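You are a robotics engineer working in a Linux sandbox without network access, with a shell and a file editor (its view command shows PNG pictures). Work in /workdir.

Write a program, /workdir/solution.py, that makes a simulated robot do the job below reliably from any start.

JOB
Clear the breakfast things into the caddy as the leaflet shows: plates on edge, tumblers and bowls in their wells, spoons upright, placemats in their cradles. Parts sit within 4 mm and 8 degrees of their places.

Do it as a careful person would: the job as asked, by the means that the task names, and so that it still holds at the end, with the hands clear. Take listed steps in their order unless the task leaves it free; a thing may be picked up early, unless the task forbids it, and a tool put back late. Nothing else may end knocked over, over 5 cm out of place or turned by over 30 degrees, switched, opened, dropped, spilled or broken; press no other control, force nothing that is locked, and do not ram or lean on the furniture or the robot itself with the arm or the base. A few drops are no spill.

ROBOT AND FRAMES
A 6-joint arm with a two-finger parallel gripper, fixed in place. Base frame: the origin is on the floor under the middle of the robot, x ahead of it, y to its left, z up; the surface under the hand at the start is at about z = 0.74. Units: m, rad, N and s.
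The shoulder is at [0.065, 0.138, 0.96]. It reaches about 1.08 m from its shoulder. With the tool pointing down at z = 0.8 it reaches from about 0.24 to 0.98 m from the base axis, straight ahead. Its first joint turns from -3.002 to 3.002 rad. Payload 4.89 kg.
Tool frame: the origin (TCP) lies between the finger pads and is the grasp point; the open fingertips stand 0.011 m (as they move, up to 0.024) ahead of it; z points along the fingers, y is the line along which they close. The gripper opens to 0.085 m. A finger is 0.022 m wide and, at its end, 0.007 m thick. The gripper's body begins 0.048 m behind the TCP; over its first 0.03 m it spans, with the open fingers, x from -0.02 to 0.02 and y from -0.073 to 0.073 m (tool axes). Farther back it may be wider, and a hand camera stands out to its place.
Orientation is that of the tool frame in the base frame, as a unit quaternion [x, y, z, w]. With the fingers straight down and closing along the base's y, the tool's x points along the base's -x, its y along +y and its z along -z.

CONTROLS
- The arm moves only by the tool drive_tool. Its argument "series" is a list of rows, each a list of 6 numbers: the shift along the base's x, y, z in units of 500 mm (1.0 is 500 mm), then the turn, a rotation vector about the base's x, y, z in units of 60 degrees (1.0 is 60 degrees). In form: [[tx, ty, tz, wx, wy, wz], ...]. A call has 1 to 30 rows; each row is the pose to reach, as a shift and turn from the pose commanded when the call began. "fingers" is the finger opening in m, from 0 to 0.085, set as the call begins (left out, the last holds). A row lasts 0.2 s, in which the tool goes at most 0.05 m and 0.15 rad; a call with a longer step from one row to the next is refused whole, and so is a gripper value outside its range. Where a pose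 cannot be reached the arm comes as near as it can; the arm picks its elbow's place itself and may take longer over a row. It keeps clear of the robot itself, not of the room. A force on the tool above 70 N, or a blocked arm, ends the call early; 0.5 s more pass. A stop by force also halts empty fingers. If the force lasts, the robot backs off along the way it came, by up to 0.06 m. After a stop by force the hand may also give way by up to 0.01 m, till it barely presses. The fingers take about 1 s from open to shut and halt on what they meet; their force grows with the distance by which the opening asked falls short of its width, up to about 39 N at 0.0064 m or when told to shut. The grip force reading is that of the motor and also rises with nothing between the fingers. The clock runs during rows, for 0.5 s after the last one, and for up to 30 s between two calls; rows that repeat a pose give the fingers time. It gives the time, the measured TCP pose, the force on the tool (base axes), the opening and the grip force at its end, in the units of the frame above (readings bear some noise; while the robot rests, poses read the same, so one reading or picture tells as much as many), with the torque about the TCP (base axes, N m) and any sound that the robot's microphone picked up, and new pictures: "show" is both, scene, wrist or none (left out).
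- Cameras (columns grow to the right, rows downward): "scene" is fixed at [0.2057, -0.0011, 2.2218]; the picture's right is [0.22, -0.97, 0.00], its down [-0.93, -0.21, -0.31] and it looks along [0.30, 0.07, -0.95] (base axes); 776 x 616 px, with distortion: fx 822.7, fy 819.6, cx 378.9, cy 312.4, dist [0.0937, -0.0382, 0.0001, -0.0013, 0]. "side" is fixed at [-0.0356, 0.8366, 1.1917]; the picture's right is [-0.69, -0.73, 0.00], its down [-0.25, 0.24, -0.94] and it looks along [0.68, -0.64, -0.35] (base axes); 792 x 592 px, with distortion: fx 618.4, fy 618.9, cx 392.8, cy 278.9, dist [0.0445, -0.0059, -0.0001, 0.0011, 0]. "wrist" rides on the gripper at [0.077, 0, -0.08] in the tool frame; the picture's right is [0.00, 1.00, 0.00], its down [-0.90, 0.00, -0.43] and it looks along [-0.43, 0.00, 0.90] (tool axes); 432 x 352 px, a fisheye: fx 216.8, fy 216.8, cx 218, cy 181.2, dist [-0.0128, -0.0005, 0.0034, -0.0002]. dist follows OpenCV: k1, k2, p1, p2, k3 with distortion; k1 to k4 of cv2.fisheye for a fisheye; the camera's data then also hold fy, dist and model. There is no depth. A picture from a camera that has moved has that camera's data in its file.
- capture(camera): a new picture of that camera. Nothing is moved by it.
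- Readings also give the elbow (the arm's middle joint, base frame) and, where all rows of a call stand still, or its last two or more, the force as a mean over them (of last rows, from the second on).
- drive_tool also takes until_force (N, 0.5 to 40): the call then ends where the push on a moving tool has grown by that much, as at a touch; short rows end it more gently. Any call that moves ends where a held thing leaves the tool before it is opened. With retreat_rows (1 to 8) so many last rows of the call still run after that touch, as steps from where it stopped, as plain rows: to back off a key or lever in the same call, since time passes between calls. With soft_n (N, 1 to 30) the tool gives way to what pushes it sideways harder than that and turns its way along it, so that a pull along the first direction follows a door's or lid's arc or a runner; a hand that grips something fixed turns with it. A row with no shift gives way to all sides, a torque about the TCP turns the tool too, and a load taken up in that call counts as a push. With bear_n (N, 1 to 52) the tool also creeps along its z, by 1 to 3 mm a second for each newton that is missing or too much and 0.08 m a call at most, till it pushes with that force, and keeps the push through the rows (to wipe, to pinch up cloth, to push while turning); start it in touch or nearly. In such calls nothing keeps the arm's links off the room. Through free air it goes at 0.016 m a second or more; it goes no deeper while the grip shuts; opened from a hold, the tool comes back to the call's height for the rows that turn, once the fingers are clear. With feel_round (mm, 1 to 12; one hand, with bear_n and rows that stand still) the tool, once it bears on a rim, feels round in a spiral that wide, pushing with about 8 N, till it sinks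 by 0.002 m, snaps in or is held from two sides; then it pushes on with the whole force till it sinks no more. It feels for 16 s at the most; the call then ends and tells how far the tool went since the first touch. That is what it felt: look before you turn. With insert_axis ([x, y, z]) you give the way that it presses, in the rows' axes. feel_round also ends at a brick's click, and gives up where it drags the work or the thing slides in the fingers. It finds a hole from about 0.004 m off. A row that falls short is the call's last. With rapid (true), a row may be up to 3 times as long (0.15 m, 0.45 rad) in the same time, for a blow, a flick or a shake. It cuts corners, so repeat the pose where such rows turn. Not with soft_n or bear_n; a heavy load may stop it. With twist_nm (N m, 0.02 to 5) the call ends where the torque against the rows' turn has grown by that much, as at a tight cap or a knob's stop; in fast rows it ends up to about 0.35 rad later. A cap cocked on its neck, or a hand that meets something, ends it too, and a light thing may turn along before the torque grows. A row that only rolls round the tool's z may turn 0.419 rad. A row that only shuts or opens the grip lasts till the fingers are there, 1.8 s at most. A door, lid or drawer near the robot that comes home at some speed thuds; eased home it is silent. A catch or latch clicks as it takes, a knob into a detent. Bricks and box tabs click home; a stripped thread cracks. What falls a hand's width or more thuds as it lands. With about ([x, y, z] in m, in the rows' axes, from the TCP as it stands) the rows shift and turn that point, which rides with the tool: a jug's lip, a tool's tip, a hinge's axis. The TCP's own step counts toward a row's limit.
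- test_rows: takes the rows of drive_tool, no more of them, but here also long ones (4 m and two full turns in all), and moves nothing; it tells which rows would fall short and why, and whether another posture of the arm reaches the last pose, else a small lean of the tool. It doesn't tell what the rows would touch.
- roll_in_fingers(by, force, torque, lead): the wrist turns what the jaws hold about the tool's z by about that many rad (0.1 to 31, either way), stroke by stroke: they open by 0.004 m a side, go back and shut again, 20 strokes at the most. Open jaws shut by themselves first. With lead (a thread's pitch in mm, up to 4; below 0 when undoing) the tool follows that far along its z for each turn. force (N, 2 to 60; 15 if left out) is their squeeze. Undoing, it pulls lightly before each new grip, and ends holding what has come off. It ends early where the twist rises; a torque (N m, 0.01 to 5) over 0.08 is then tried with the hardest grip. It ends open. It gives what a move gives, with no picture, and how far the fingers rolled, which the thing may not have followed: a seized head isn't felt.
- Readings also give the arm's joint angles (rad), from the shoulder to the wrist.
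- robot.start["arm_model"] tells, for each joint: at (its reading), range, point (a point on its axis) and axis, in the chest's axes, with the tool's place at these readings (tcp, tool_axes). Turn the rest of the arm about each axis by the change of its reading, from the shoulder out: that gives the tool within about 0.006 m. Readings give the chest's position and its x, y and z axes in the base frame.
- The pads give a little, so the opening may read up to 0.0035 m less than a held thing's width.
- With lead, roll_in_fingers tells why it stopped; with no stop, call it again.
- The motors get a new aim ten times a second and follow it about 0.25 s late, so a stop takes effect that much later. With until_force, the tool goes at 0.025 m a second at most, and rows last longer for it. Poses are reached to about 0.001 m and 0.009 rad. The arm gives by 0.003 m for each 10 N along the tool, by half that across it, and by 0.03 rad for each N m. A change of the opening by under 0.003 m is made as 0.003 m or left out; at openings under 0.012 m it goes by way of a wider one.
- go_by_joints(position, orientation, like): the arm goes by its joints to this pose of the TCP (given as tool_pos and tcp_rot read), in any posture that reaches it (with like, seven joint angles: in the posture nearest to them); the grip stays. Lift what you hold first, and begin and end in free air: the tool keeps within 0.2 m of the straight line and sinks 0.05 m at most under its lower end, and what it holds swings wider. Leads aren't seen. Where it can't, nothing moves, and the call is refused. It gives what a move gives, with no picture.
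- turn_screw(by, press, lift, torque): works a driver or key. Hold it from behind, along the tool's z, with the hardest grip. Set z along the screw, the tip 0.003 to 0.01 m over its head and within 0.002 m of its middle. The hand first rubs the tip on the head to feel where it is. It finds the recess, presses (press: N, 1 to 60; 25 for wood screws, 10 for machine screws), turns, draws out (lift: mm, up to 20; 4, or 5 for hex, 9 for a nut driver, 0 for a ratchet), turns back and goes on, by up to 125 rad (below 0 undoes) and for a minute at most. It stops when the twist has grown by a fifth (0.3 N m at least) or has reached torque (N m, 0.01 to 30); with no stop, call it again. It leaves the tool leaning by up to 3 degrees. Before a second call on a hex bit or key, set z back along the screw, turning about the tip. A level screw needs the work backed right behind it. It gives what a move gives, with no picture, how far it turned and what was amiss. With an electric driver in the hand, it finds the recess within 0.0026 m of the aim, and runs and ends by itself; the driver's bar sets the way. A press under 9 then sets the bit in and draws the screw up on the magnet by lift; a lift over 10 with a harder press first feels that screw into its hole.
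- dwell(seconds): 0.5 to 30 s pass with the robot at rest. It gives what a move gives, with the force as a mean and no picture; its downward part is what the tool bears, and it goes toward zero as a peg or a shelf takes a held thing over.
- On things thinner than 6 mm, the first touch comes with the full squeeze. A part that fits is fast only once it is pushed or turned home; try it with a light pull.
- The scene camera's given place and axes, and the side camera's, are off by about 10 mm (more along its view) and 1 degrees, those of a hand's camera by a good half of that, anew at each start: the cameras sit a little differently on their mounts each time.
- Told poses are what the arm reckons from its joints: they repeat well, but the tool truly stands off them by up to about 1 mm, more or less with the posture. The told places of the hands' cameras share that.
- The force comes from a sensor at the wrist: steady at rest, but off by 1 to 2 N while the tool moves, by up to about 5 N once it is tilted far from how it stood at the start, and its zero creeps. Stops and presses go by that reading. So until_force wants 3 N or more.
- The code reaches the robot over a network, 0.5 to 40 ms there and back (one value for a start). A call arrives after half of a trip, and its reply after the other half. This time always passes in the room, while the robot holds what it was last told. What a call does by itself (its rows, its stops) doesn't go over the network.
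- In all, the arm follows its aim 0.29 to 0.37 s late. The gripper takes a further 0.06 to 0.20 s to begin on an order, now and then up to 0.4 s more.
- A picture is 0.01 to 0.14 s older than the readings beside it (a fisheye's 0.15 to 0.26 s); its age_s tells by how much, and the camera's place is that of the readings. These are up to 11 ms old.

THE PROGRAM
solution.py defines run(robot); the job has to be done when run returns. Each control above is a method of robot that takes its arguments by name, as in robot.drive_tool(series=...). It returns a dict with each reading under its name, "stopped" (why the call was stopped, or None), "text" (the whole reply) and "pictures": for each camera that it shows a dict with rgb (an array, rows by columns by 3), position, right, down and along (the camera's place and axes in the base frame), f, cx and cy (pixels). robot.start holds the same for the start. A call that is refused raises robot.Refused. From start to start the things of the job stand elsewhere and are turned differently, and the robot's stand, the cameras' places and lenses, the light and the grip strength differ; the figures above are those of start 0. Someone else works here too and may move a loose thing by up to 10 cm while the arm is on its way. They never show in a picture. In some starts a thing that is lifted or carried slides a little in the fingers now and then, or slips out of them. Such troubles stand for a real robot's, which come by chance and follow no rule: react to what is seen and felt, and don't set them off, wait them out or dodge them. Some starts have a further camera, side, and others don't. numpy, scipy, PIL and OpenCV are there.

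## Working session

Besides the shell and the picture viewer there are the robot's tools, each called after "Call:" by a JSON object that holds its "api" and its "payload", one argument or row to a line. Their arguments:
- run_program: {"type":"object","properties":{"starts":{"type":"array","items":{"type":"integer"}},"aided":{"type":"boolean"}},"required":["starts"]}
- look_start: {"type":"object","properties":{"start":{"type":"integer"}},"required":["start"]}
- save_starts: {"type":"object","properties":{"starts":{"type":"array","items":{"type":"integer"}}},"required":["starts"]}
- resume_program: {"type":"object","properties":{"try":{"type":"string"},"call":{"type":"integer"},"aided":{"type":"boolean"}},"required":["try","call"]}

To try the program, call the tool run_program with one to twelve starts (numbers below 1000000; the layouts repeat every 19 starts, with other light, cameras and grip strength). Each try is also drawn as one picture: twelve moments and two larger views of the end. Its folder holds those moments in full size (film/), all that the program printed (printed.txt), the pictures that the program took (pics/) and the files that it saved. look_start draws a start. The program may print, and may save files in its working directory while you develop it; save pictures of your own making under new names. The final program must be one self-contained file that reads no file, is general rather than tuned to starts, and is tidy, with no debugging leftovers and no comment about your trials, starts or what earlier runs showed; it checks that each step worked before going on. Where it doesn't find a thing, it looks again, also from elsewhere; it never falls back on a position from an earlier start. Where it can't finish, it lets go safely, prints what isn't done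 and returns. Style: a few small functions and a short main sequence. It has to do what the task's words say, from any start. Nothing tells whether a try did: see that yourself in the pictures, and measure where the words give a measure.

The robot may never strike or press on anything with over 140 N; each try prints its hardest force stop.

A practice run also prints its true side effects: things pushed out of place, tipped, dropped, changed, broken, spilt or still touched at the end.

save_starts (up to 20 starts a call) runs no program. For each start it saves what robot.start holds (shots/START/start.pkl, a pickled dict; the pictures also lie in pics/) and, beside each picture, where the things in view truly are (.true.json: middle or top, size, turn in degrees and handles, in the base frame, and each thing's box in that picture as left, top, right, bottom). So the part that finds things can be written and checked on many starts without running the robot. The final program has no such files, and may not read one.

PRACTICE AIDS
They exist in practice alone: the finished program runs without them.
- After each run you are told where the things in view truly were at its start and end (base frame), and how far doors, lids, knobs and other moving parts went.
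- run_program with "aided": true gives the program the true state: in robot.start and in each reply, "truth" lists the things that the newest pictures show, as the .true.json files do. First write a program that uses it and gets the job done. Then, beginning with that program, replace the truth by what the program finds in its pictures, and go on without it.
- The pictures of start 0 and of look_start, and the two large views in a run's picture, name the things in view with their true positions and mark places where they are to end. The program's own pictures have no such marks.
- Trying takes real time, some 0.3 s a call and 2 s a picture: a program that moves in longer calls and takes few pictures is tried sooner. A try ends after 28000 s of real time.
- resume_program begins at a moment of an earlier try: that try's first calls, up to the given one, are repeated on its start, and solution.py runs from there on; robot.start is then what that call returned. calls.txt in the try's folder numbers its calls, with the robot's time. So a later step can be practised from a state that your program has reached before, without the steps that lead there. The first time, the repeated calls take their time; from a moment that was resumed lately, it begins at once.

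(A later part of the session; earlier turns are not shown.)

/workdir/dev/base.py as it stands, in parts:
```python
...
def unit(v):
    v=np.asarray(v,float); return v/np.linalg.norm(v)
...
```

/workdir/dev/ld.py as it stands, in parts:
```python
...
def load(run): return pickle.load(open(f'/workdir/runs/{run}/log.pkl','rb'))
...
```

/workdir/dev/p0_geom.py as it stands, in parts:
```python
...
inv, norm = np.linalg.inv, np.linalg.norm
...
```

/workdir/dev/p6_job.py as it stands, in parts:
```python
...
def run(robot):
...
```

```bash
cd /workdir; cat dev/p6_job.py; cat dev/r158.py; cat dev/all2.sh
```

```text
# ---------------------------------------------------------------- keeping track of the things

MOUNT = (0.006, 0.006, 0.006, 0.012, 0.012, 0.012)  # how far the hand camera may be off its told place
IN_SLOT = (0.005, 0, 0.001, 0.02, 0.005, 0)  # how a racked plate may roll and lean
SLACK = {  # how far a thing may be off its seat, along the caddy's axes and in tilt
    "plate": (0.0013, 0.004, 0.004, 0.1), "tumbler": (0.004, 0.004, 0.004, 0.1), "bowl": (0.004, 0.004, 0.004, 0.1),
    "spoon": (0.004, 0.004, 0.004, 0.037), "placemat": (0.002, 0.004, 0.004, 0.1)}
SURVEYS = [[turn(Z * bearing * DEG) @ shift(radius, 0, height) @ DOWN for bearing, radius in stops]
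           for height, stops in ((1.1, ((-38, 0.55), (4, 0.5), (46, 0.55), (36, 0.83), (4, 0.83), (-30, 0.83))),
                                 (1.04, ((-42, 0.7), (-20, 0.88), (22, 0.9), (46, 0.78), (26, 0.58), (-18, 0.58))))]


def around(point, away=0.33):
    """Tool poses from which the camera sees a point of the table from several sides."""
    x, y = point[:2]
    return [shift(x, y, TABLE + 0.03) @ turn(Z * (np.arctan2(y, x) + yaw * DEG)) @ turn(-Y * tilt * DEG) @ DOWN
            @ shift(0.35 * away - 0.077, 0, 0.08 - 0.937 * away)
            for yaw, tilt in ((-160, 0), (-80, 0), (0, 20), (100, 0))]


def refit(views, thing, leeway, screens, reaches=(6, 4, 2.5, 2)):
    """Fits a thing. A placemat looks much the same all along, so it is tried at several offsets."""
    slides = (0, -0.009, 0.009, -0.018, 0.018, -0.028, 0.028) if thing.kind == "placemat" else (0,)
    starts = [Thing(thing.kind, thing.pose @ shift(z=slide)) for slide in slides]
    return max((fit(views, start, leeway, screens, reaches=reaches) for start in starts), key=lambda seen: seen.share)


def confirm(views, thing, screens):
    """The thing's pose as the views show it: unchanged if they don't show it well, None if it is gone."""
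    views = [view for view in views if norm((view.camera - thing.pose)[:3, 3]) < 0.42]
    if not views or thing.aspect == "racked":  # that is left to check_rack
        return thing.pose
    if thing.aspect == "standing":  # it can only lean in its hole
        seen = fit(views, thing, (0.001, 0.001, 0, 0.05, 0.05, 0), screens, thing.pose @ shift(z=-0.0535))
    else:
        seen = refit(views, thing, FLAT, screens)
    moved = norm((seen.pose - thing.pose)[:3, 3])
    if thing.kind == "spoon" and not thing.resting and len(views) < 2:  # one view only tells that it is there
        seen.pose, moved = thing.pose, 0
    faint = thing.aspect != thing.kind  # it shows only a part of its outline
    if seen.sight > 0.4 and (moved > 0.012 or seen.share < (0.35 if thing.resting and not faint else 0.15)):
        return None
    clear = seen.sight > 0.25 and seen.share > (0.25 if faint else 0.4)
    return seen.pose if clear and moved < 0.012 else thing.pose


class Scene:
    def __init__(self, caddy, leaflet):
        self.caddy, self.leaflet, self.things = caddy, leaflet, []
        self.busy = caddy   # what the hand last worked on
        self.doubt = None   # a point round which things have to be looked for anew
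        self.fresh = False  # whether nothing was moved since the last stocktaking
        self.failed = []    # tool poses of grasps that came to nothing

    def besides(self, thing=None):
        return [self.caddy, self.leaflet] + [other for other in self.things if other is not thing]

    def of(self, kind):
        return [thing for thing in self.things if thing.kind == kind]

    def seat(self, kind, place):
        """The pose in which a thing comes to rest in the place."""
        return self.caddy.pose @ place @ (PLATE_LEAN if kind == "plate" else shift())

    def misfit(self, thing, place):
        """How far the thing is from sitting in the place; up to 1 is well within what is allowed."""
        seat = self.seat(thing.kind, place)
        apart = (thing.pose - seat)[:3, 3] @ self.caddy.pose[:3, :3]
        parallel = thing.pose[:3, 2] @ seat[:3, 2]
        tilt = np.arccos(np.clip(abs(parallel) if thing.kind == "placemat" else parallel, -1, 1))
        return max(np.abs([*apart, tilt]) / SLACK[thing.kind])

    def unfilled(self, allowed):
        return [(kind, place) for kind in ORDER for place in PLACES[kind]
                if not any(self.misfit(thing, place) < allowed for thing in self.of(kind))]

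    def check(self, view, things, screens):
        """Makes sure that those of the things that the view shows are still where they were."""
        for thing in [] if self.fresh else things:
            if thing.resting and confirm([view], thing, [other for other in screens if other is not thing]) is None:
                raise Setback(f"the {thing.kind} has been moved")

    def candidates(self, views, kind):
        """Where a missing thing may be, each with how convincing that is."""
        guesses = [(0.12, self.seat(kind, place) @ turn(Z * (kind == "spoon")), FLAT)
                   for place in PLACES[kind] if self.doubt is not None]
        for aspect in (kind, f"toppled {kind}") if kind in CUPS and self.doubt is not None else (kind,):
            bonus = 0.05 if aspect == kind else 0.1
            for score, pose in search_table(views, aspect)[:7]:
                if distance([self.caddy], Thing(kind, pose).surface()).min() < -0.004:
                    guesses.append((bonus - 0.1, shift(z=FLOOR) @ pose, ASKEW))
                elif score > 0.25 and distance([self.leaflet], pose[None, :3, 3])[0] > 0:
                    guesses.append((bonus, pose, FLAT))
            if self.doubt is not None:
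                guesses += [(bonus - 0.1, pose, ASKEW) for _, pose in search_askew(views, aspect, self.doubt)]
        for bonus, pose, leeway in guesses:
            near = sorted(views, key=lambda view: norm((view.camera - pose)[:3, 3]))[:5]
            seen = refit(near, Thing(kind, pose), leeway, self.besides(), (4, 3, 2))
            lowest = seen.surface()[:, 2].min() - TABLE
            if lowest > -0.015 and min(lowest, distance(self.besides(), seen.surface()).min()) < 0.004:
                yield seen.share * min(seen.sight / 1.5, 1) + bonus, seen

    def revise(self, views):
        """Brings the known things into line with the views, and forgets those that are gone."""
        pose = confirm(views, self.caddy, self.besides())
        motion = (find_caddy(views, (6, 4, 3, 2)).pose if pose is None else pose) @ inv(self.caddy.pose)
        for thing in [self.caddy] + [thing for thing in self.things if not thing.resting]:
            thing.pose = motion @ thing.pose
        for thing in self.things[:]:
            pose = confirm(views, thing, self.besides(thing))
            if pose is None:
                self.things.remove(thing)
            else:
                thing.pose = pose

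    def complete(self, views):
        """Adds the missing things that the views show."""
        found = [guess for kind in ORDER if len(self.of(kind)) < 2 for guess in self.candidates(views, kind)]
        for quality, thing in sorted(found, key=lambda guess: -guess[0]):
            clash = any(min(distance([a], b.core()).min() for a, b in ((thing, other), (other, thing))) < -0.002
                        for other in self.things)
            if quality > 0.5 and len(self.of(thing.kind)) < 2 and not clash:
                self.things.append(thing)


def find_caddy(views, reaches):
    caddy = Thing("caddy", search_table(views, "caddy")[0][1])
    return fit(views, caddy, FLAT, [caddy], reaches=reaches)


def explore(hand):
    """Finds the caddy and the leaflet, fits the camera's mount on the caddy, then finds the things."""
    views = []
    for poses in SURVEYS:
        views += hand.tour(poses, [])
        caddy, leaflet = find_caddy(views, (4, 3)), Thing("leaflet", search_table(views, "leaflet")[0][1])
        views += hand.tour(around(caddy.pose[:3, 3], 0.27), [leaflet])
        for seen, reaches in ((views[:len(poses)], (4, 3)), (views, (8, 6, 4)), (views, (3, 2, 1.5))):
            caddy = fit(seen, caddy, FLAT + MOUNT, [caddy], reaches=reaches)
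        if caddy.share > 0.3:
            scene = Scene(caddy, fit(views, leaflet, FLAT, [caddy]))
            take_stock(hand, scene, [[], SURVEYS[1]], views)
            hand.area = footprint(scene.besides())
            return scene
    raise Setback("the caddy was not found")


def take_stock(hand, scene, tours, views=()):
    """Makes one tour after the other until all things are accounted for."""
    for poses in tours:
        views = [*views, *hand.tour(poses, scene.besides())]
        scene.revise(views)
        check_rack(hand, scene)
        scene.complete(views)
        if len(scene.things) == 2 * len(ORDER):
            break
    scene.doubt, scene.fresh = None, True


def check_rack(hand, scene):
    """Sees which slots hold a plate, and how it has rolled and leans. Steel on edge mirrors the
    wood, so that it shows well only from close by, in front and above."""
    lying = [plate for plate in scene.of("plate") if plate.resting]
    poses = [scene.caddy.pose @ shift(-0.085, y, 0.237) @ turn(Z * 90 * DEG) @ DOWN for y in (0.05, 0.02)]
    views = hand.tour(poses if len(lying) < 2 else [], scene.besides())
    for place in PLACES["plate"][::-1] if views else []:
        seat = scene.seat("plate", place)
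        known = next((plate for plate in scene.of("plate") if norm((plate.pose - seat)[:3, 3]) < 0.02), None)
        starts = [Thing("plate", seat @ shift(roll)) for roll in (0, -0.006, 0.006, -0.012, 0.012)]
        seen = max((fit(views, start, IN_SLOT, scene.besides(known), start.pose) for start in starts),
                   key=lambda seen: seen.share)
        if seen.share > 0.25 and (known or len(scene.of("plate")) < 2):
            scene.things = scene.besides(known)[2:] + [seen]
        elif known and known.aspect == "racked":
            scene.things.remove(known)
            raise Setback("a plate is not in its slot")


# ---------------------------------------------------------------- the job

IN_HAND = {"spoon": (0, 0.0005, 0.004, 0.01, 0, 0), "placemat": (0.003, 0.0005, 0.004, 0.01, 0.03, 0),
           **dict.fromkeys(("plate", "tumbler", "bowl"), (0.004, 0.001, 0.004, 0.02, 0.05, 0))}


def holds(hand, kind):
    taper = 0.005 if kind == "tumbler" else 0
    return hand.opening > 0.001 and -0.004 - taper < hand.opening - WIDTH[kind] < 0.004


def check_grip(hand, load):
    """Sees how the load now sits in the fingers. Returns the picture."""
    if not holds(hand, load.kind):
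        raise Setback(f"the {load.kind} has slipped out")
    view, held = hand.look(), Thing(load.kind, hand.pose @ load.pose)
    if held.aspect != "racked":
        load.pose = inv(hand.pose) @ fit([view], held, IN_HAND[load.kind], (), held.pose, (10, 6, 4, 2.5, 2)).pose
    return view


def grasp(hand, scene, thing, spin, opening, grip):
    hand.fingers(min(opening, hand.opening))
    try:
        hand.travel(backed(thing.pose @ spin @ grip), scene.besides())
    except Setback:
        scene.failed.append(thing.pose @ spin @ grip)
        raise
    hand.fingers(opening)
    view = hand.look()
    pose = confirm([view], thing, scene.besides(thing))
    if pose is None:
        raise Setback(f"the {thing.kind} is not where it was")
    thing.pose = pose
    scene.check(view, scene.besides(thing)[2:], scene.besides())
    tool = pose @ spin @ grip
    hand.move(backed(tool))
    landed = hand.feel(tool, 6) > 0.005
    if not landed and thing.kind == "spoon" and abs(tool[:3, 1] @ pose[:3, 1]) < 0.99:
        hand.move(shift(z=-0.004) @ hand.pose, pace=0.001)  # skewed jaws only catch it right on the table
    hand.fingers(opening if landed else 0)
    if landed or not holds(hand, thing.kind):
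        scene.failed.append(tool)
        raise Setback(f"the fingers did not get hold of the {thing.kind}")


def lining_up(scene, thing, goal):
    """Stops on the way to the goal. A placemat that falls askew on the caddy rolls far, so it is
    turned into line beside the caddy and brought in lengthwise."""
    x = apply(inv(scene.caddy.pose), thing.pose[:3, 3])[0]
    stop = Thing(thing.kind, goal.copy())
    stop.pose[:3, 3] = apply(scene.caddy.pose, (0.34 * np.sign(x), -0.08, 0.029))
    wanted = thing.kind == "placemat" and abs(x) > 0.2 and not Thing(thing.kind, goal).resting
    return [stop.pose] if wanted and distance(scene.besides(), stop.surface()).min() > 0.015 else []


def deliver(hand, scene, thing, load, goal):
    """Carries the load over the goal and lowers it by feel. Returns how far short it came to rest."""
    far = norm((thing.pose - goal)[:3, 3]) > 0.012
    hover = shift(z=HOVER[load.kind] if far else 0.004)
    hand.move(shift(z=0.011 if far else 0.004) @ hand.pose, pace=0.006)
    if far:
        check_grip(hand, load)
        for stop in lining_up(scene, thing, goal) + [hover @ goal]:
            hand.travel(stop @ inv(load.pose), scene.besides(), load)
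    view = check_grip(hand, load)
    scene.check(view, [scene.caddy], scene.besides(thing) + [Thing(load.kind, hand.pose @ load.pose)])
    aim = goal @ inv(load.pose)
    hand.move(hover @ aim)
    short = hand.feel(shift(z=-0.002) @ aim, pace=0.0014)
    if short > 0.02 or not holds(hand, load.kind):
        hand.move(hover @ aim)
        raise Setback(f"the {load.kind} did not go in")
    return short


def transfer(hand, scene, thing, spin, opening, grip, goal):
    """Takes the thing to the goal, and sees where it has come to rest. If that fails, puts it back."""
    scene.busy = thing
    grasp(hand, scene, thing, spin, opening, grip)
    origin, load = hand.pose, Thing(thing.kind, inv(grip))
    scene.things.remove(thing)
    try:
        short = deliver(hand, scene, thing, load, goal)
    except Setback:
        hand.fingers(0)
        if holds(hand, thing.kind):
            scene.failed.append(origin)
            hand.travel(shift(z=0.025) @ origin, scene.besides(), load)
            hand.feel(origin, pace=0.002)
        thing.pose = hand.pose @ load.pose
        raise
    hand.fingers(NARROW[thing.kind])
    thing.pose = goal @ PLATE_LEAN if thing.kind == "plate" and goal[2, 2] < 0.5 else goal
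    hand.move(backed(hand.pose, 0.03 if thing.kind == "plate" else 0.045), pace=0.008)
    pose = confirm([hand.look()], thing, scene.besides())
    if pose is None or short > 0.007:
        raise Setback(f"the {thing.kind} may not be where it was put")
    thing.pose, scene.fresh = pose, False
    scene.things.append(thing)


def relocate(hand, scene, thing, goals, later):
    """Takes the thing to one of the goals, or else lays it ready on the table. A grasp that has
    failed is repeated only where there is no other. Tells whether there was a way."""
    others = scene.besides(thing)
    for failed in [scene.failed] * bool(scene.failed) + [[]]:
        plan = choose(thing, goals, others, failed) or fetching_plan(thing, hand.area, others, later, failed)
        if plan:
            transfer(hand, scene, thing, *plan)
            return True
    return False


def square(hand, scene, spoon, seat):
    """Pinches a standing spoon by its bowl and sets it upright, turned the way the leaflet shows.
    Then looks from two sides whether it has stayed so."""
    scene.busy, others, options = spoon, scene.besides(spoon), []
    for flip, spin in product(FLIPS, FLIPS):
        grip = shift(z=0.066) @ DOWN @ turn(Z * 90 * DEG) @ flip
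        start, end = spoon.pose @ grip, seat @ spin @ grip
        worst = min(merit(pose, 0.032, others) for pose in between(start, end, np.linspace(0, 1, 7)))
        options.append((worst - 0.003 * norm(rotvec(end @ inv(start))), start, end))
    _, start, end = max(options, key=lambda option: option[0])
    hand.fingers(min(hand.opening, 0.032))
    hand.travel(backed(start, 0.05), scene.besides())
    hand.fingers(0.032)
    if hand.feel(start, 4) > 0.005:
        raise Setback("the fingers landed on the spoon")
    hand.fingers(0.003)
    hand.move(end, pace=0.03)
    if not 0.004 < hand.opening < 0.009:
        raise Setback("the fingers missed the spoon's bowl")
    hand.fingers(0.02)
    spoon.pose = seat
    hand.move(backed(end, 0.05))
    views = [hand.look()]
    crosswise = [backed(end, 0.05) @ spin for spin in spins(Z, (-90, 90))]
    hand.move(max(crosswise, key=lambda pose: merit(pose, 0.02, others)), pace=0.03)
    pose = confirm(views + [hand.look()], spoon, others)
    if pose is None:
        raise Setback("the spoon is not in its hole")
    spoon.pose = pose


def fetch_awkward(hand, scene):
    """Lays ready what the arm could hardly get at once the things before it are in the caddy."""
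    for rank, kind in enumerate(ORDER[1:], 1):
        later = [scene.caddy, scene.leaflet] + [thing for thing in scene.things if thing.kind in ORDER[rank + 1:]]
        later += [Thing(before, scene.seat(before, place)) for before in ORDER[:rank] for place in PLACES[before]]
        for thing in scene.of(kind):
            ease_later = ease(thing, later)
            if ease_later < 0.008 and ease(thing, scene.besides(thing)) > ease_later + 0.005:
                relocate(hand, scene, thing, [], later)
    return True


def fill(hand, scene, kind, place, allowed):
    """Does the next thing that the place needs. Tells whether nothing more can be done for it."""
    if kind == "plate":
        check_rack(hand, scene)
    seat = scene.seat(kind, place)
    free = [thing for thing in scene.of(kind)
            if all(other is place or scene.misfit(thing, other) > 3 for other in PLACES[kind])]
    onward = scene.caddy.pose[:3, 0] * (-1 if kind == "placemat" else 1)  # so that their ways don't cross
    free.sort(key=lambda thing: (min(norm((thing.pose - seat)[:3, 3]), 0.2), thing.pose[:3, 3] @ onward))
    for thing in free:
        if scene.misfit(thing, place) < allowed and (kind != "spoon" or abs(thing.pose[:3, 0] @ seat[:3, 1]) < 0.05):
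            return True
        if thing.aspect == "standing" and norm((thing.pose - seat)[:3, 3]) < 0.012:
            square(hand, scene, thing, seat)
            return False
        others, goals = scene.besides(thing), [scene.caddy.pose @ place @ spin for spin in PUT_SPINS[kind]]
        blocked = distance(others[1:], Thing(kind, goals[0]).surface()).min() < -0.003
        if not blocked and relocate(hand, scene, thing, goals, others):
            return False
    return True


def withdraw(hand, height=0.2):
    """Lets go and rises clear."""
    hand.fingers(min(hand.opening + 0.012, 0.085))
    rise = TABLE + height - hand.pose[2, 3]
    if rise > 0:
        hand.follow([backed(hand.pose, 0.03), within_reach(shift(z=rise) @ backed(hand.pose, 0.03))], 0.01)


def persist(hand, scene, step):
    """Repeats a step until it is finished. After a setback, finds out anew where everything is."""
    setbacks = []
    for attempt in range(10):
        try:
            if scene.doubt is not None:
                take_stock(hand, scene, [around(scene.doubt), *SURVEYS])
            if step(attempt):
                return
        except Setback as setback:
            print(f"Looking again: {setback}")
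            scene.doubt = scene.busy.pose[:3, 3]
            withdraw(hand)
            setbacks.append(str(setback))
            if setbacks.count(str(setback)) > 5:
                return


def run(robot):
    hand = Hand(robot)
    try:
        scene = explore(hand)
    except Setback as setback:
        print(f"Nothing is cleared away: {setback}")
        return
    persist(hand, scene, lambda _: fetch_awkward(hand, scene))
    for allowed in (1, 1.3, 1.5):
        for kind, place in scene.unfilled(allowed):
            persist(hand, scene, lambda attempt: fill(hand, scene, kind, place, allowed + 0.1 * attempt))
        scene.doubt = scene.caddy.pose[:3, 3]  # so that the whole caddy is looked over once more
        persist(hand, scene, lambda _: True)
        if not scene.unfilled(1.3):
            break
    withdraw(hand, 0.3)
    for kind, _ in scene.unfilled(1.7):
        print(f"Not done: a {kind} is not in its place")
exec(open('ld.py').read())
import sys
for s in map(int,sys.argv[1:]):
    caddy,leaf,things=layout(s); area=footprint(things+[caddy,leaf]); sc=Scene(caddy,leaf); C=caddy.pose
    mats=sorted([t for t in things if t.kind=='placemat'],key=lambda t:(min(norm((t.pose-sc.seat('placemat',PLACES['placemat'][0]))[:3,3]),.2),-t.pose[:3,3]@C[:3,0]))
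    sc.things=[Thing(k,sc.seat(k,p)) for k in ORDER[:4] for p in PLACES[k]]+mats
    for t,pl in zip(mats,PLACES['placemat']):
        spin,op,grip,goal=choose(t,[C@pl@sp for sp in PUT_SPINS['placemat']],sc.besides(t),[])
        ld=Thing('placemat',inv(grip)); sc.things.remove(t); cur=shift(z=.011)@t.pose@spin@grip
        for stop in lining_up(sc,t,goal)+[shift(z=HOVER['placemat'])@goal]:
            p=route(cur,stop@grip,.035,sc.besides(),ld,area); cur=stop@grip
            L=np.array([inv(C)@q@ld.pose for q in p])[::3]
            print(s,' '.join('(%d %d %d|%d)'%(*(1000*l[:3,3]),(np.degrees(np.arctan2(l[1,2],l[0,2]))+90)%180-90) for l in L))
        t.pose=goal; sc.things.append(t)
#!/bin/bash
cd /workdir/dev
(OMP_NUM_THREADS=1 ROUTE=1 timeout 560 python3 t2.py 0 1 2 3 4 5 6 7 8 9 > /tmp/b1.txt 2>&1 &  OMP_NUM_THREADS=1 ROUTE=1 timeout 560 python3 t2.py 10 11 12 13 14 15 16 17 18 > /tmp/b2.txt 2>&1; wait); cat /tmp/b1.txt /tmp/b2.txt
```

```bash
cd /workdir; cat dev/p4_hand.py; cat dev/ld.py; python3 - <<'E'
import subprocess
print(subprocess.run('cd dev; timeout 300 python3 r158.py 6 0 1',shell=True,capture_output=True,text=True).stdout)
E
```

```text
# ---------------------------------------------------------------- moving

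class Setback(Exception):
    """A step did not work."""


def backed(tool, by=0.07):
    return tool @ shift(z=-by)


def between(start, end, shares, pivot=np.eye(4), delay=0.0):
    """Poses on the way from start to end. The pivot (tool axes) goes straight, the turn about the
    vertical goes the way round that the wrist allows, and the tilting waits for `delay` of the way."""
    swing = (posture(end)[0] - posture(start)[0])[[0, 3]].sum()
    tilt = rotvec(turn(-Z * swing) @ end @ inv(start))
    a, b = start @ pivot, end @ pivot
    facing = shift(*-a[:3, 3]) @ a @ inv(pivot)
    return [shift(*(a + t * (b - a))[:3, 3]) @ turn(Z * swing * t) @ turn(tilt * max(t - delay, 0) / (1 - delay))
            @ facing for t in shares]


def within_reach(tool):
    """The pose, drawn in toward the shoulder if it lies too far out."""
    inward = unit((SHOULDER - tool[:3, 3]) * (1, 1, 0))
    nearer = (shift(*inward * d) @ tool for d in np.arange(0, 0.2, 0.01))
    return next((pose for pose in nearer if norm(posture(pose)[1][2] - SHOULDER) < REACH + 0.002), tool)


def raised(path, start, end, cover, things):
    """The path, with each pose raised as far as it takes to pass the things. Gives the rises too."""
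    covers, steps = np.array([cover(pose) for pose in path]), np.arange(len(path))
    at_start, at_end = (max(clearance(cover(pose), things), 0.002) for pose in (start, end))
    wanted = np.minimum(np.minimum(at_start + 0.005 * steps, at_end + 0.005 * steps[::-1]), 0.02) - 0.001
    rises = np.full(len(path), 0.315)
    for step in 0.16 / 2 ** np.arange(6):
        rises -= step * (clearance(covers + np.multiply.outer(rises - step, [0, 0, 1, 0])[:, None], things) > wanted)
    rises[[0, -1]] = np.maximum(rises[[0, -1]], [(start - path[0])[2, 3], (end - path[-1])[2, 3]])
    rises = (rises - 0.02 * np.maximum(np.abs(steps[:, None] - steps) - 1, 0)).max(1)
    return [within_reach(shift(z=rise) @ pose) for rise, pose in zip(rises, path)], rises


def route(start, end, opening, things, load, area):
    """A way from start to above end that keeps the arm and its load clear of the things. The empty
    hand flies high. A load stays low, level and among the things, where a fall does it no harm."""
    pivot, cargo = (np.eye(4), np.zeros((0, 3))) if load is None else (load.pose, load.surface())
    if load and load.kind in ("tumbler", "placemat"):  # held so deep that it may sink in the grip and stay
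        things = [Thing(thing.kind, shift(z=0.01) @ thing.pose) for thing in things]
    shares, (a, b) = np.linspace(0, 1, 25), ((pose @ pivot)[:3, 3] for pose in (start, end))
    heights = a[2] + shares * (b - a)[2]
    sink = np.minimum(heights - TABLE - 0.13, 0) if load is None else heights - heights.min()
    bends = (product((0, -0.05, 0.05, -0.11, 0.11, -0.18, 0.18), (0, -0.05, 0.05), (0.6, 0)) if load
             else product((0, -0.11, 0.11), [0], [0]))

    def cover(tool):
        return np.vstack([balls(tool, opening), np.c_[apply(tool, cargo), np.full(len(cargo), -0.01)]])

    ways, least_spare = [], min(posture(start)[2], posture(end)[2], 0) - 0.015
    for bow, wave, delay in bends:
        aside = np.outer(bow * np.sin(np.pi * shares) + wave * np.sin(2 * np.pi * shares), unit(np.cross(Z, b - a)))
        path = [within_reach(shift(*step) @ pose)
                for step, pose in zip(aside - np.outer(sink, Z), between(start, end, shares, pivot, delay))]
        path, rises = raised(path, start, end, cover, things)
        if min(posture(pose)[2] for pose in path) > least_spare:
            track = np.array([(pose @ pivot)[:3, 3] for pose in path])
            astray = np.array([max(0.03 - cv2.pointPolygonTest(area, (x, y), True), 0) for x, y, _ in track])
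            ways.append((norm(np.diff(track, axis=0), axis=1) @ (0.02 + rises + astray)[1:], path))
    return min(ways, key=lambda way: way[0])[1] if ways else None


def footprint(things):
    """The part of the table that the things show to be there."""
    return cv2.convexHull(np.vstack([thing.surface()[:, :2] for thing in things]).astype(np.float32))


class Hand:
    def __init__(self, robot):
        self.robot, self.mount, self.area = robot, np.zeros(6), np.zeros((1, 2), np.float32)
        self.note(robot.start)

    def note(self, reply):
        self.pose = shift(*reply["tool_pos"]) @ turn(Rotation.from_quat(reply["tcp_rot"]).as_rotvec())
        self.opening, self.stopped = reply["width"], reply["stopped"]

    def drive(self, poses, **options):
        rows = [[*(pose - self.pose)[:3, 3] / 0.5, *rotvec(pose @ inv(self.pose)) / (60 * DEG)] for pose in poses]
        try:
            self.note(self.robot.drive_tool(series=rows, **options))
        except self.robot.Refused as refusal:
            raise Setback(str(refusal)) from refusal

    def follow(self, path, pace, **options):
        """Goes through the poses, at most `pace` metres a row, until something stops it."""
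        path = [self.pose] + path
        turns = [rotvec(b @ inv(a)) for a, b in zip(path, path[1:])]
        lengths = [max(norm((b - a)[:3, 3]), 0.3 * norm(w)) + 1e-9 for a, b, w in zip(path, path[1:], turns)]
        marks = np.r_[0, np.cumsum(lengths)]
        count = int(marks[-1] / pace) + 1
        poses = []
        for where in np.interp(np.arange(1, count + 1) / count, marks / marks[-1], np.arange(len(path))):
            i = min(int(where), len(turns) - 1)
            poses.append(turn(turns[i] * (where - i)) @ path[i])
            poses[-1][:3, 3] = (path[i] + (where - i) * (path[i + 1] - path[i]))[:3, 3]
        for first in range(0, count, 29):
            stretch = poses[first:first + 29]
            self.drive(stretch + stretch[-1:], **options)
            if not self.stopped and norm((self.pose - stretch[-1])[:3, 3]) > 0.015:
                self.stopped = "the arm fell short"
            if self.stopped:
                break

    def move(self, *path, pace=0.01):
        self.follow(list(path), pace)
        if self.stopped:
            raise Setback(self.stopped)

    def feel(self, goal, force=5.0, pace=0.004):
        """Creeps toward the goal until something pushes back. Returns how far short it ended."""
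        self.follow([goal], pace, until_force=force)
        return norm((self.pose - goal)[:3, 3])

    def travel(self, goal, things, load=None):
        """Goes round and over the things to the goal, feeling its way for the last of the descent."""
        path = route(self.pose, goal, self.opening, things, load, self.area)
        if path is None:
            raise Setback("no clear way for the arm")
        self.move(*path, pace=0.02 if load else 0.035)
        if norm((path[-1] - goal)[:3, 3]) > 0.001 and self.feel(goal, 8) > 0.005:
            raise Setback("something is in the way")

    def fingers(self, opening):
        self.drive([self.pose] * 4, fingers=opening)

    def look(self):
        return View(self.robot.capture(camera="wrist")["pictures"]["wrist"], self.opening, self.mount)

    def tour(self, poses, things):
        """Takes a picture from each of the poses that it can get to."""
        views = []
        for pose in [pose for pose in map(within_reach, poses) if merit(pose, 0.085, things) > 0]:
            try:
                self.travel(pose, things)
            except Setback as setback:
                print(f"One view is left out: {setback}")
                continue
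            if self.opening < 0.083:
                self.fingers(0.085)
            views.append(self.look())
        return views


import pickle,glob,re,time,os,json
for f in os.environ.get('PARTS','p0_geom p1_kin p2_shapes p3_vision p4_hand p5_plan p6_job').split(): exec(open(f'/workdir/dev/{f}.py').read())
np.set_printoptions(precision=2,suppress=True,linewidth=170)
KIND={'clearing caddy':'caddy','breakfast plate':'plate','steel curry bowl':'bowl','steel tumbler':'tumbler','breakfast spoon':'spoon','rolled placemat':'placemat','leaflet':'leaflet'}
def yaw(T): return np.degrees(np.arctan2(T[1,0],T[0,0]))
def bgr(pic,k=1): return cv2.resize((255*(pic['rgb'][:,:,::-1]/255)**.75).astype(np.uint8),None,fx=k,fy=k,interpolation=cv2.INTER_CUBIC)
def draw(v,thing,k=2,im=None,col=(0,255,0)):
    if im is None: im=bgr(v.lens,k)
    for u in v.project(apply(thing.pose,OUTLINES[thing.aspect][:,:3])):
        if np.abs(u).max()<2000: cv2.circle(im,tuple(((u+.5)*k*8-4).round().astype(int)),6,col,-1,cv2.LINE_AA,3)
    return im
def mont(ims,n):
    ims=list(ims)
    while len(ims)%n: ims.append(np.zeros_like(ims[0]))
    return np.vstack([np.hstack(ims[i:i+n]) for i in range(0,len(ims),n)])
LEAF={0:(.998,.002,-85),1:(.979,-.137,-86),2:(1.003,-.209,-95),3:(1.103,-.152,-85),4:(1.057,-.067,-86),5:(.931,-.026,-86),6:(1.054,-.19,-90),7:(.941,-.077,-99),8:(.891,-.156,-93),9:(.862,-.247,-91),11:(.884,-.047,-99),12:(1.023,.01,-98),13:(1.1,-.105,-93),15:(.999,-.131,-90),17:(.945,-.053,-88),14:(.98,.014,-94),10:(.98,-.09,-88),16:(.95,-.078,-87),18:(.95,0,-93)}
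def flat(t): return Thing(KIND[t['name']],shift(*t['centre'][:2],TABLE)@turn(Z*t['yaw']*DEG)@RESTING[KIND[t['name']]])
def layout(s):
    T=[flat(t) for t in json.load(open(f'/workdir/shots/{s}/pics/000_scene.true.json'))['things'] if t['name']!='leaflet']
    return T[0],Thing('leaflet',shift(*LEAF[s][:2],TABLE)@turn(Z*LEAF[s][2]*DEG)),T[1:]
def load(run): return pickle.load(open(f'/workdir/runs/{run}/log.pkl','rb'))
def view(e,mount=None): return View(e['pic'],e['width'],e['mount'].copy() if mount is None else mount)
def tool(e): return shift(*e['tool_pos'])@turn(Rotation.from_quat(e['tcp_rot']).as_rotvec())
6 (497 -46 28|85) (477 -50 28|-82) (457 -55 28|-70) (438 -59 28|-58) (418 -63 28|-46) (398 -67 28|-34) (379 -71 28|-23) (359 -75 28|-11) (340 -80 28|0)
6 (340 -80 49|0) (297 -76 74|0) (255 -73 74|0) (212 -70 74|0) (170 -66 79|0) (127 -63 74|0) (85 -60 84|0) (42 -57 94|0) (0 -53 133|0)
6 (-461 23 28|-88) (-446 10 28|80) (-431 -2 28|69) (-416 -15 28|57) (-400 -28 28|46) (-385 -41 28|34) (-370 -54 28|23) (-355 -67 28|11) (-340 -80 28|0)
6 (-340 -80 43|0) (-298 -102 74|0) (-257 -121 74|0) (-215 -135 74|0) (-173 -142 74|0) (-130 -142 74|0) (-87 -134 74|0) (-43 -121 74|0) (0 -105 74|0)
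0 (-35 -433 28|-1) (-30 -386 28|0) (-26 -338 28|0) (-22 -291 28|0) (-17 -243 28|0) (-13 -196 28|0) (-8 -148 73|0) (-4 -101 93|0) (0 -53 133|0)
0 (-37 523 28|14) (0 447 28|13) (48 370 28|11) (107 295 38|9) (160 219 98|7) (187 142 138|5) (167 62 148|3) (99 -20 188|1) (0 -105 148|0)
1 (481 97 28|83) (463 75 28|-84) (445 53 28|-72) (428 31 28|-59) (410 8 28|-47) (392 -13 28|-35) (375 -35 28|-23) (357 -57 28|-11) (339 -80 28|0)
1 (339 -80 49|0) (297 -76 74|0) (255 -73 74|0) (212 -70 74|0) (170 -66 79|0) (127 -63 74|0) (85 -60 84|0) (42 -57 94|0) (0 -53 133|0)
1 (-441 -25 28|-90) (-429 -32 28|78) (-416 -39 28|67) (-403 -46 28|56) (-391 -52 28|45) (-378 -59 28|33) (-365 -66 28|22) (-352 -73 28|11) (-340 -79 28|0)
1 (-340 -79 48|0) (-297 -83 74|0) (-255 -86 74|0) (-212 -89 74|0) (-170 -92 84|0) (-127 -96 84|0) (-85 -99 79|0) (-42 -102 79|0) (0 -105 74|0)
```

```bash
cd /workdir/dev; cat ed.py; python3 - <<'E'
import re
p='/workdir/dev/p4_hand.py'; s=open(p).read()
s=s.replace('''    hand flies high. A load stays low, level and among the things, where a fall does it no harm."""''','''    hand flies high. A load stays low, level and among the things, where a fall does it no harm,
    and a placemat that is brought in lengthwise keeps straight on."""''')
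s=s.replace('''             else product((0, -0.11, 0.11), [0], [0]))

''','''             else product((0, -0.11, 0.11), [0], [0]))
    lengthwise = bool(load) and load.kind == "placemat" and abs(unit(b - a) @ (start @ pivot)[:3, 2]) > 0.95

''')
s=s.replace('''            ways.append((norm(np.diff(track, axis=0), axis=1) @ (0.02 + rises + astray)[1:], path))''','''            effort = norm(np.diff(track, axis=0), axis=1) @ (0.02 + rises + astray)[1:]
            ways.append((effort + lengthwise * (abs(bow) + abs(wave)), path))''')
open(p,'w').write(s)
E
diff p4_hand.py ../old/src047/p4_hand.py; (OMP_NUM_THREADS=1 timeout 560 python3 r158.py 0 1 2 3 4 5 6 7 8 9 > /tmp/m1.txt 2>&1 & OMP_NUM_THREADS=1 timeout 560 python3 r158.py 10 11 12 13 14 15 16 17 18 > /tmp/m2.txt 2>&1; wait); cat /tmp/m1.txt /tmp/m2.txt
```

```text
def sub(f,*pairs):
    s=open(f).read()
    for a,b in pairs:
        assert a in s,(f,a)
        s=s.replace(a,b)
    open(f,'w').write(s)
def cut(f,start,end,new):
    s=open(f).read(); a=s.index(start); b=s.index(end,a) if end else len(s)
    open(f,'w').write(s[:a]+new+s[b:])
def anywhere(*pairs):
    import glob
    for a,b in pairs:
        hits=[f for f in sorted(glob.glob('/workdir/dev/p[0-6]_*.py')) if a in open(f).read()]
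        assert len(hits)==1,(hits,a)
        sub(hits[0],(a,b))
44,45c44
<     hand flies high. A load stays low, level and among the things, where a fall does it no harm,
<     and a placemat that is brought in lengthwise keeps straight on."""
---
>     hand flies high. A load stays low, level and among the things, where a fall does it no harm."""
54d52
<     lengthwise = bool(load) and load.kind == "placemat" and abs(unit(b - a) @ (start @ pivot)[:3, 2]) > 0.95
68,69c66
<             effort = norm(np.diff(track, axis=0), axis=1) @ (0.02 + rises + astray)[1:]
<             ways.append((effort + lengthwise * (abs(bow) + abs(wave)), path))
---
>             ways.append((norm(np.diff(track, axis=0), axis=1) @ (0.02 + rises + astray)[1:], path))
0 (-35 -433 28|-1) (-30 -386 28|0) (-26 -338 28|0) (-22 -291 28|0) (-17 -243 28|0) (-13 -196 28|0) (-8 -148 73|0) (-4 -101 93|0) (0 -53 133|0)
0 (-37 523 28|14) (0 447 28|13) (48 370 28|11) (107 295 38|9) (160 219 98|7) (187 142 138|5) (167 62 148|3) (99 -20 188|1) (0 -105 148|0)
1 (481 97 28|83) (463 75 28|-84) (445 53 28|-72) (428 31 28|-59) (410 8 28|-47) (392 -13 28|-35) (375 -35 28|-23) (357 -57 28|-11) (339 -80 28|0)
1 (339 -80 49|0) (297 -76 74|0) (255 -73 74|0) (212 -70 74|0) (170 -66 79|0) (127 -63 74|0) (85 -60 84|0) (42 -57 94|0) (0 -53 133|0)
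1 (-441 -25 28|-90) (-429 -32 28|78) (-416 -39 28|67) (-403 -46 28|56) (-391 -52 28|45) (-378 -59 28|33) (-365 -66 28|22) (-352 -73 28|11) (-340 -79 28|0)
1 (-340 -79 48|0) (-297 -83 74|0) (-255 -86 74|0) (-212 -89 74|0) (-170 -92 84|0) (-127 -96 84|0) (-85 -99 79|0) (-42 -102 79|0) (0 -105 74|0)
2 (468 9 28|89) (452 -1 28|-79) (436 -12 28|-67) (420 -23 28|-56) (404 -35 28|-44) (388 -46 28|-33) (372 -57 28|-22) (356 -68 28|-11) (340 -79 28|0)
2 (340 -79 49|0) (297 -76 74|0) (255 -73 74|0) (212 -70 74|0) (170 -66 79|0) (127 -63 74|0) (85 -60 84|0) (42 -57 94|0) (0 -53 133|0)
2 (-475 103 28|-85) (-458 80 28|-74) (-441 57 28|-63) (-424 34 28|-53) (-407 11 28|-42) (-390 -11 28|-31) (-373 -34 28|-21) (-356 -57 28|-10) (-340 -79 28|0)
2 (-340 -79 49|0) (-297 -83 74|0) (-255 -86 74|0) (-212 -89 74|0) (-170 -92 74|0) (-127 -96 84|0) (-85 -99 79|0) (-42 -102 79|0) (0 -105 74|0)
3 (505 40 28|-75) (484 25 28|-65) (464 10 28|-55) (443 -4 28|-46) (422 -19 28|-36) (402 -34 28|-27) (381 -49 28|-18) (360 -64 28|-9) (340 -79 28|0)
3 (340 -79 49|0) (297 -76 74|0) (255 -73 74|0) (212 -70 74|0) (170 -66 79|0) (127 -63 74|0) (85 -60 84|0) (42 -57 94|0) (0 -53 133|0)
3 (-490 73 28|85) (-471 54 28|74) (-452 35 28|63) (-433 15 28|52) (-415 -3 28|41) (-396 -22 28|30) (-377 -41 28|20) (-358 -60 28|10) (-340 -79 28|0)
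3 (-340 -79 48|0) (-297 -83 74|0) (-255 -86 74|0) (-212 -89 74|0) (-170 -92 84|0) (-127 -96 84|0) (-85 -99 84|0) (-42 -102 79|0) (0 -105 74|0)
4 (494 -2 28|-86) (474 -11 28|-75) (455 -21 28|-64) (436 -31 28|-53) (417 -40 28|-42) (397 -50 28|-31) (378 -60 28|-20) (359 -70 28|-10) (339 -79 28|0)
4 (339 -79 49|0) (297 -76 74|0) (255 -73 74|0) (212 -70 74|0) (169 -66 79|0) (127 -63 74|0) (84 -60 84|0) (42 -57 94|0) (0 -53 133|0)
4 (-440 -61 28|-89) (-427 -64 28|-77) (-415 -66 28|-66) (-402 -68 28|-55) (-390 -70 28|-44) (-377 -73 28|-33) (-365 -75 28|-22) (-352 -77 28|-11) (-340 -79 28|0)
4 (-340 -79 49|0) (-297 -83 74|0) (-255 -86 74|0) (-212 -89 74|0) (-170 -92 74|0) (-127 -96 84|0) (-85 -99 79|0) (-42 -102 79|0) (0 -105 74|0)
5 (468 -33 28|89) (452 -38 28|-79) (436 -44 28|-67) (420 -50 28|-56) (404 -56 28|-44) (388 -62 28|-33) (372 -68 28|-22) (356 -74 28|-11) (339 -79 28|0)
5 (339 -79 49|0) (297 -76 74|0) (255 -73 74|0) (212 -70 74|0) (170 -66 79|0) (127 -63 74|0) (85 -60 84|0) (42 -57 94|0) (0 -53 133|0)
5 (-478 -59 28|-87) (-460 -62 28|-76) (-443 -64 28|-65) (-426 -67 28|-54) (-409 -69 28|-43) (-391 -72 28|-32) (-374 -74 28|-21) (-357 -77 28|-10) (-340 -79 28|0)
5 (-340 -79 49|0) (-297 -83 74|0) (-255 -86 74|0) (-212 -89 74|0) (-170 -92 74|0) (-127 -96 84|0) (-85 -99 79|0) (-42 -102 79|0) (0 -105 74|0)
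6 (497 -46 28|85) (477 -50 28|-82) (457 -55 28|-70) (438 -59 28|-58) (418 -63 28|-46) (398 -67 28|-34) (379 -71 28|-23) (359 -75 28|-11) (340 -80 28|0)
6 (340 -80 49|0) (297 -76 74|0) (255 -73 74|0) (212 -70 74|0) (170 -66 79|0) (127 -63 74|0) (85 -60 84|0) (42 -57 94|0) (0 -53 133|0)
6 (-461 23 28|-88) (-446 10 28|80) (-431 -2 28|69) (-416 -15 28|57) (-400 -28 28|46) (-385 -41 28|34) (-370 -54 28|23) (-355 -67 28|11) (-340 -80 28|0)
6 (-340 -80 48|0) (-297 -83 74|0) (-255 -86 74|0) (-212 -89 74|0) (-170 -92 84|0) (-127 -96 84|0) (-85 -99 79|0) (-42 -102 79|0) (0 -105 74|0)
7 (508 99 28|84) (487 77 28|-83) (466 54 28|-71) (445 32 28|-59) (424 9 28|-47) (403 -12 28|-34) (382 -35 28|-23) (361 -57 28|-11) (340 -80 28|0)
7 (340 -80 49|0) (297 -76 74|0) (255 -73 74|0) (212 -70 74|0) (170 -66 79|0) (127 -63 74|0) (85 -60 84|0) (42 -57 94|0) (0 -53 133|0)
7 (-437 -31 28|-84) (-425 -37 28|-73) (-413 -43 28|-63) (-401 -49 28|-52) (-388 -55 28|-41) (-376 -61 28|-31) (-364 -67 28|-21) (-352 -73 28|-10) (-340 -80 28|0)
7 (-340 -80 49|0) (-297 -83 74|0) (-255 -86 74|0) (-212 -89 74|0) (-169 -92 74|0) (-127 -96 84|0) (-85 -99 79|0) (-42 -102 79|0) (0 -105 74|0)
8 (149 416 28|-14) (97 368 28|-57) (64 314 48|79) (59 250 68|36) (74 181 128|-6) (89 111 138|-50) (85 48 133|86) (52 -5 133|43) (0 -53 133|0)
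8 (-160 -430 28|-14) (-140 -389 28|-12) (-120 -348 28|-10) (-100 -308 28|-8) (-80 -267 28|-7) (-60 -227 28|-5) (-40 -186 38|-3) (-20 -146 73|-1) (0 -105 73|0)
9 (468 -11 28|85) (452 -20 28|-60) (436 -28 28|-25) (420 -37 28|8) (404 -45 28|43) (388 -54 28|77) (372 -62 28|-68) (356 -71 28|-34) (340 -80 29|0)
9 (340 -80 49|0) (297 -76 74|0) (255 -73 74|0) (212 -70 74|0) (170 -66 79|0) (127 -63 74|0) (85 -60 84|0) (42 -57 94|0) (0 -53 134|0)
9 (-425 64 28|88) (-414 46 28|77) (-403 28 28|66) (-393 10 28|54) (-382 -7 28|44) (-371 -25 28|33) (-361 -43 28|22) (-350 -61 28|11) (-339 -80 29|0)
9 (-339 -80 49|0) (-297 -83 74|0) (-255 -86 74|0) (-212 -89 74|0) (-169 -92 84|0) (-127 -96 84|0) (-84 -99 79|0) (-42 -102 79|0) (0 -105 74|0)
10 (482 -2 28|-86) (464 -12 28|-75) (446 -22 28|-64) (428 -31 28|-53) (411 -41 28|-42) (393 -51 28|-31) (375 -60 28|-20) (357 -70 28|-10) (339 -79 28|0)
10 (339 -79 49|0) (297 -76 74|0) (254 -73 74|0) (212 -70 74|0) (169 -66 79|0) (127 -63 74|0) (84 -60 84|0) (42 -57 94|0) (0 -53 133|0)
10 (-437 0 28|88) (-425 -10 28|77) (-412 -20 28|66) (-400 -30 28|55) (-388 -40 28|44) (-376 -50 28|33) (-364 -60 28|22) (-352 -70 28|11) (-339 -79 28|0)
10 (-339 -79 48|0) (-297 -83 74|0) (-254 -86 74|0) (-212 -89 74|0) (-170 -92 84|0) (-127 -96 84|0) (-84 -99 79|0) (-42 -102 79|0) (0 -105 74|0)
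11 (459 -42 28|86) (444 -47 28|75) (429 -52 28|64) (414 -56 28|53) (399 -61 28|42) (384 -66 28|31) (369 -70 28|20) (354 -75 28|10) (339 -79 28|0)
11 (339 -79 49|0) (297 -76 74|0) (254 -73 74|0) (212 -70 74|0) (169 -66 79|0) (127 -63 74|0) (84 -60 84|0) (42 -57 94|0) (0 -53 133|0)
11 (-502 -21 28|-69) (-482 -28 28|-60) (-461 -36 28|-51) (-441 -43 28|-43) (-421 -50 28|-34) (-400 -58 28|-25) (-380 -65 28|-17) (-360 -72 28|-8) (-339 -79 28|0)
11 (-339 -79 48|0) (-297 -83 74|0) (-254 -86 74|0) (-212 -89 74|0) (-169 -92 84|0) (-127 -96 84|0) (-85 -99 79|0) (-42 -102 79|0) (0 -105 74|0)
12 (484 -37 28|-75) (466 -43 28|-65) (448 -48 28|-55) (430 -53 28|-46) (412 -58 28|-36) (394 -64 28|-27) (376 -69 28|-18) (358 -74 28|-9) (339 -80 28|0)
12 (339 -80 49|0) (297 -76 74|0) (254 -73 74|0) (212 -70 74|0) (169 -66 79|0) (127 -63 74|0) (84 -60 84|0) (42 -57 94|0) (0 -53 133|0)
12 (-494 15 28|72) (-475 3 28|63) (-456 -8 28|54) (-436 -20 28|45) (-417 -32 28|36) (-398 -44 28|27) (-378 -56 28|18) (-359 -68 28|9) (-339 -80 28|0)
12 (-339 -80 49|0) (-297 -83 74|0) (-254 -86 74|0) (-212 -89 74|0) (-169 -92 74|0) (-127 -96 84|0) (-84 -99 79|0) (-42 -102 79|0) (0 -105 74|0)
13 (476 10 28|88) (459 0 28|-80) (442 -11 28|-68) (425 -23 28|-56) (408 -34 28|-45) (391 -45 28|-33) (374 -57 28|-22) (357 -68 28|-11) (340 -80 28|0)
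13 (339 -80 49|0) (297 -76 74|0) (254 -73 74|0) (212 -70 74|0) (170 -66 79|0) (127 -63 74|0) (85 -60 84|0) (42 -57 94|0) (0 -53 133|0)
13 (-459 73 28|-78) (-444 53 28|-68) (-429 34 28|-58) (-414 15 28|-49) (-399 -3 28|-39) (-384 -22 28|-29) (-369 -41 28|-19) (-354 -60 28|-9) (-339 -79 28|0)
13 (-340 -79 49|0) (-297 -83 74|0) (-255 -86 74|0) (-212 -89 74|0) (-169 -92 74|0) (-127 -96 84|0) (-85 -99 84|0) (-42 -102 79|0) (0 -105 74|0)
14 (478 -48 28|-89) (460 -52 28|-77) (443 -56 28|-66) (426 -60 28|-54) (408 -64 28|-43) (391 -68 28|-32) (374 -72 28|-21) (357 -76 28|-10) (339 -80 28|0)
14 (339 -80 49|0) (297 -76 74|0) (255 -73 74|0) (212 -70 74|0) (169 -66 79|0) (127 -63 74|0) (84 -60 84|0) (42 -57 94|0) (0 -53 133|0)
14 (-486 5 28|-90) (-467 -5 28|78) (-449 -16 28|67) (-431 -26 28|56) (-413 -37 28|45) (-394 -48 28|33) (-376 -58 28|22) (-358 -69 28|11) (-340 -79 28|0)
14 (-340 -79 48|0) (-297 -83 74|0) (-255 -86 74|0) (-212 -89 74|0) (-170 -92 84|0) (-127 -96 84|0) (-85 -99 79|0) (-42 -102 79|0) (0 -105 74|0)
15 (507 -50 28|83) (486 -54 28|-84) (465 -58 28|-72) (444 -61 28|-59) (423 -65 28|-47) (402 -69 28|-35) (381 -72 28|-23) (360 -76 28|-11) (340 -80 28|0)
15 (340 -80 49|0) (297 -76 74|0) (255 -73 74|0) (212 -70 74|0) (170 -66 79|0) (127 -63 74|0) (85 -60 84|0) (42 -57 94|0) (0 -53 133|0)
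15 (-453 -98 28|81) (-438 -96 28|70) (-424 -94 28|60) (-410 -91 28|50) (-396 -89 28|40) (-382 -87 28|30) (-368 -84 28|20) (-354 -82 28|10) (-340 -79 28|0)
15 (-340 -79 48|0) (-297 -83 74|0) (-255 -86 74|0) (-212 -89 74|0) (-169 -92 84|0) (-127 -96 84|0) (-85 -99 79|0) (-42 -102 79|0) (0 -105 74|0)
16 (458 15 28|86) (443 3 28|-82) (429 -8 28|-70) (414 -20 28|-58) (399 -32 28|-46) (384 -44 28|-34) (369 -56 28|-22) (354 -68 28|-11) (340 -79 29|0)
16 (340 -79 49|0) (297 -76 74|0) (255 -73 74|0) (212 -70 74|0) (170 -66 79|0) (127 -63 74|0) (85 -60 84|0) (42 -57 94|0) (0 -53 134|0)
16 (-470 -23 28|81) (-454 -30 28|70) (-437 -37 28|60) (-421 -44 28|50) (-405 -51 28|40) (-388 -58 28|30) (-372 -65 28|20) (-356 -72 28|10) (-339 -79 29|0)
16 (-339 -79 49|0) (-297 -83 74|0) (-254 -86 74|0) (-212 -89 74|0) (-169 -92 84|0) (-127 -96 84|0) (-85 -99 79|0) (-42 -102 79|0) (0 -105 74|0)
17 (129 481 28|-21) (145 406 28|-18) (172 329 28|-15) (208 249 48|-12) (239 171 108|-10) (244 99 133|-7) (204 38 133|-5) (117 -11 98|-2) (0 -53 133|0)
17 (-30 -424 28|-11) (-26 -385 28|-9) (-22 -345 28|-8) (-19 -305 28|-6) (-15 -265 28|-5) (-11 -225 28|-4) (-7 -185 43|-2) (-3 -145 73|-1) (0 -105 73|0)
18 (511 1 28|-75) (490 -8 28|-65) (468 -18 28|-55) (447 -28 28|-46) (425 -39 28|-36) (404 -49 28|-27) (382 -59 28|-18) (361 -69 28|-9) (339 -79 28|0)
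18 (339 -79 49|0) (297 -76 74|0) (255 -73 74|0) (212 -70 74|0) (170 -66 79|0) (127 -63 74|0) (85 -60 84|0) (42 -57 94|0) (0 -53 133|0)
18 (-455 -92 28|-87) (-441 -91 28|-76) (-426 -89 28|-65) (-412 -88 28|-54) (-397 -86 28|-43) (-383 -84 28|-32) (-368 -83 28|-21) (-354 -81 28|-10) (-339 -79 28|0)
18 (-339 -79 49|0) (-297 -83 74|0) (-255 -86 74|0) (-212 -89 74|0) (-170 -92 74|0) (-127 -96 84|0) (-85 -99 79|0) (-42 -102 79|0) (0 -105 74|0)
```

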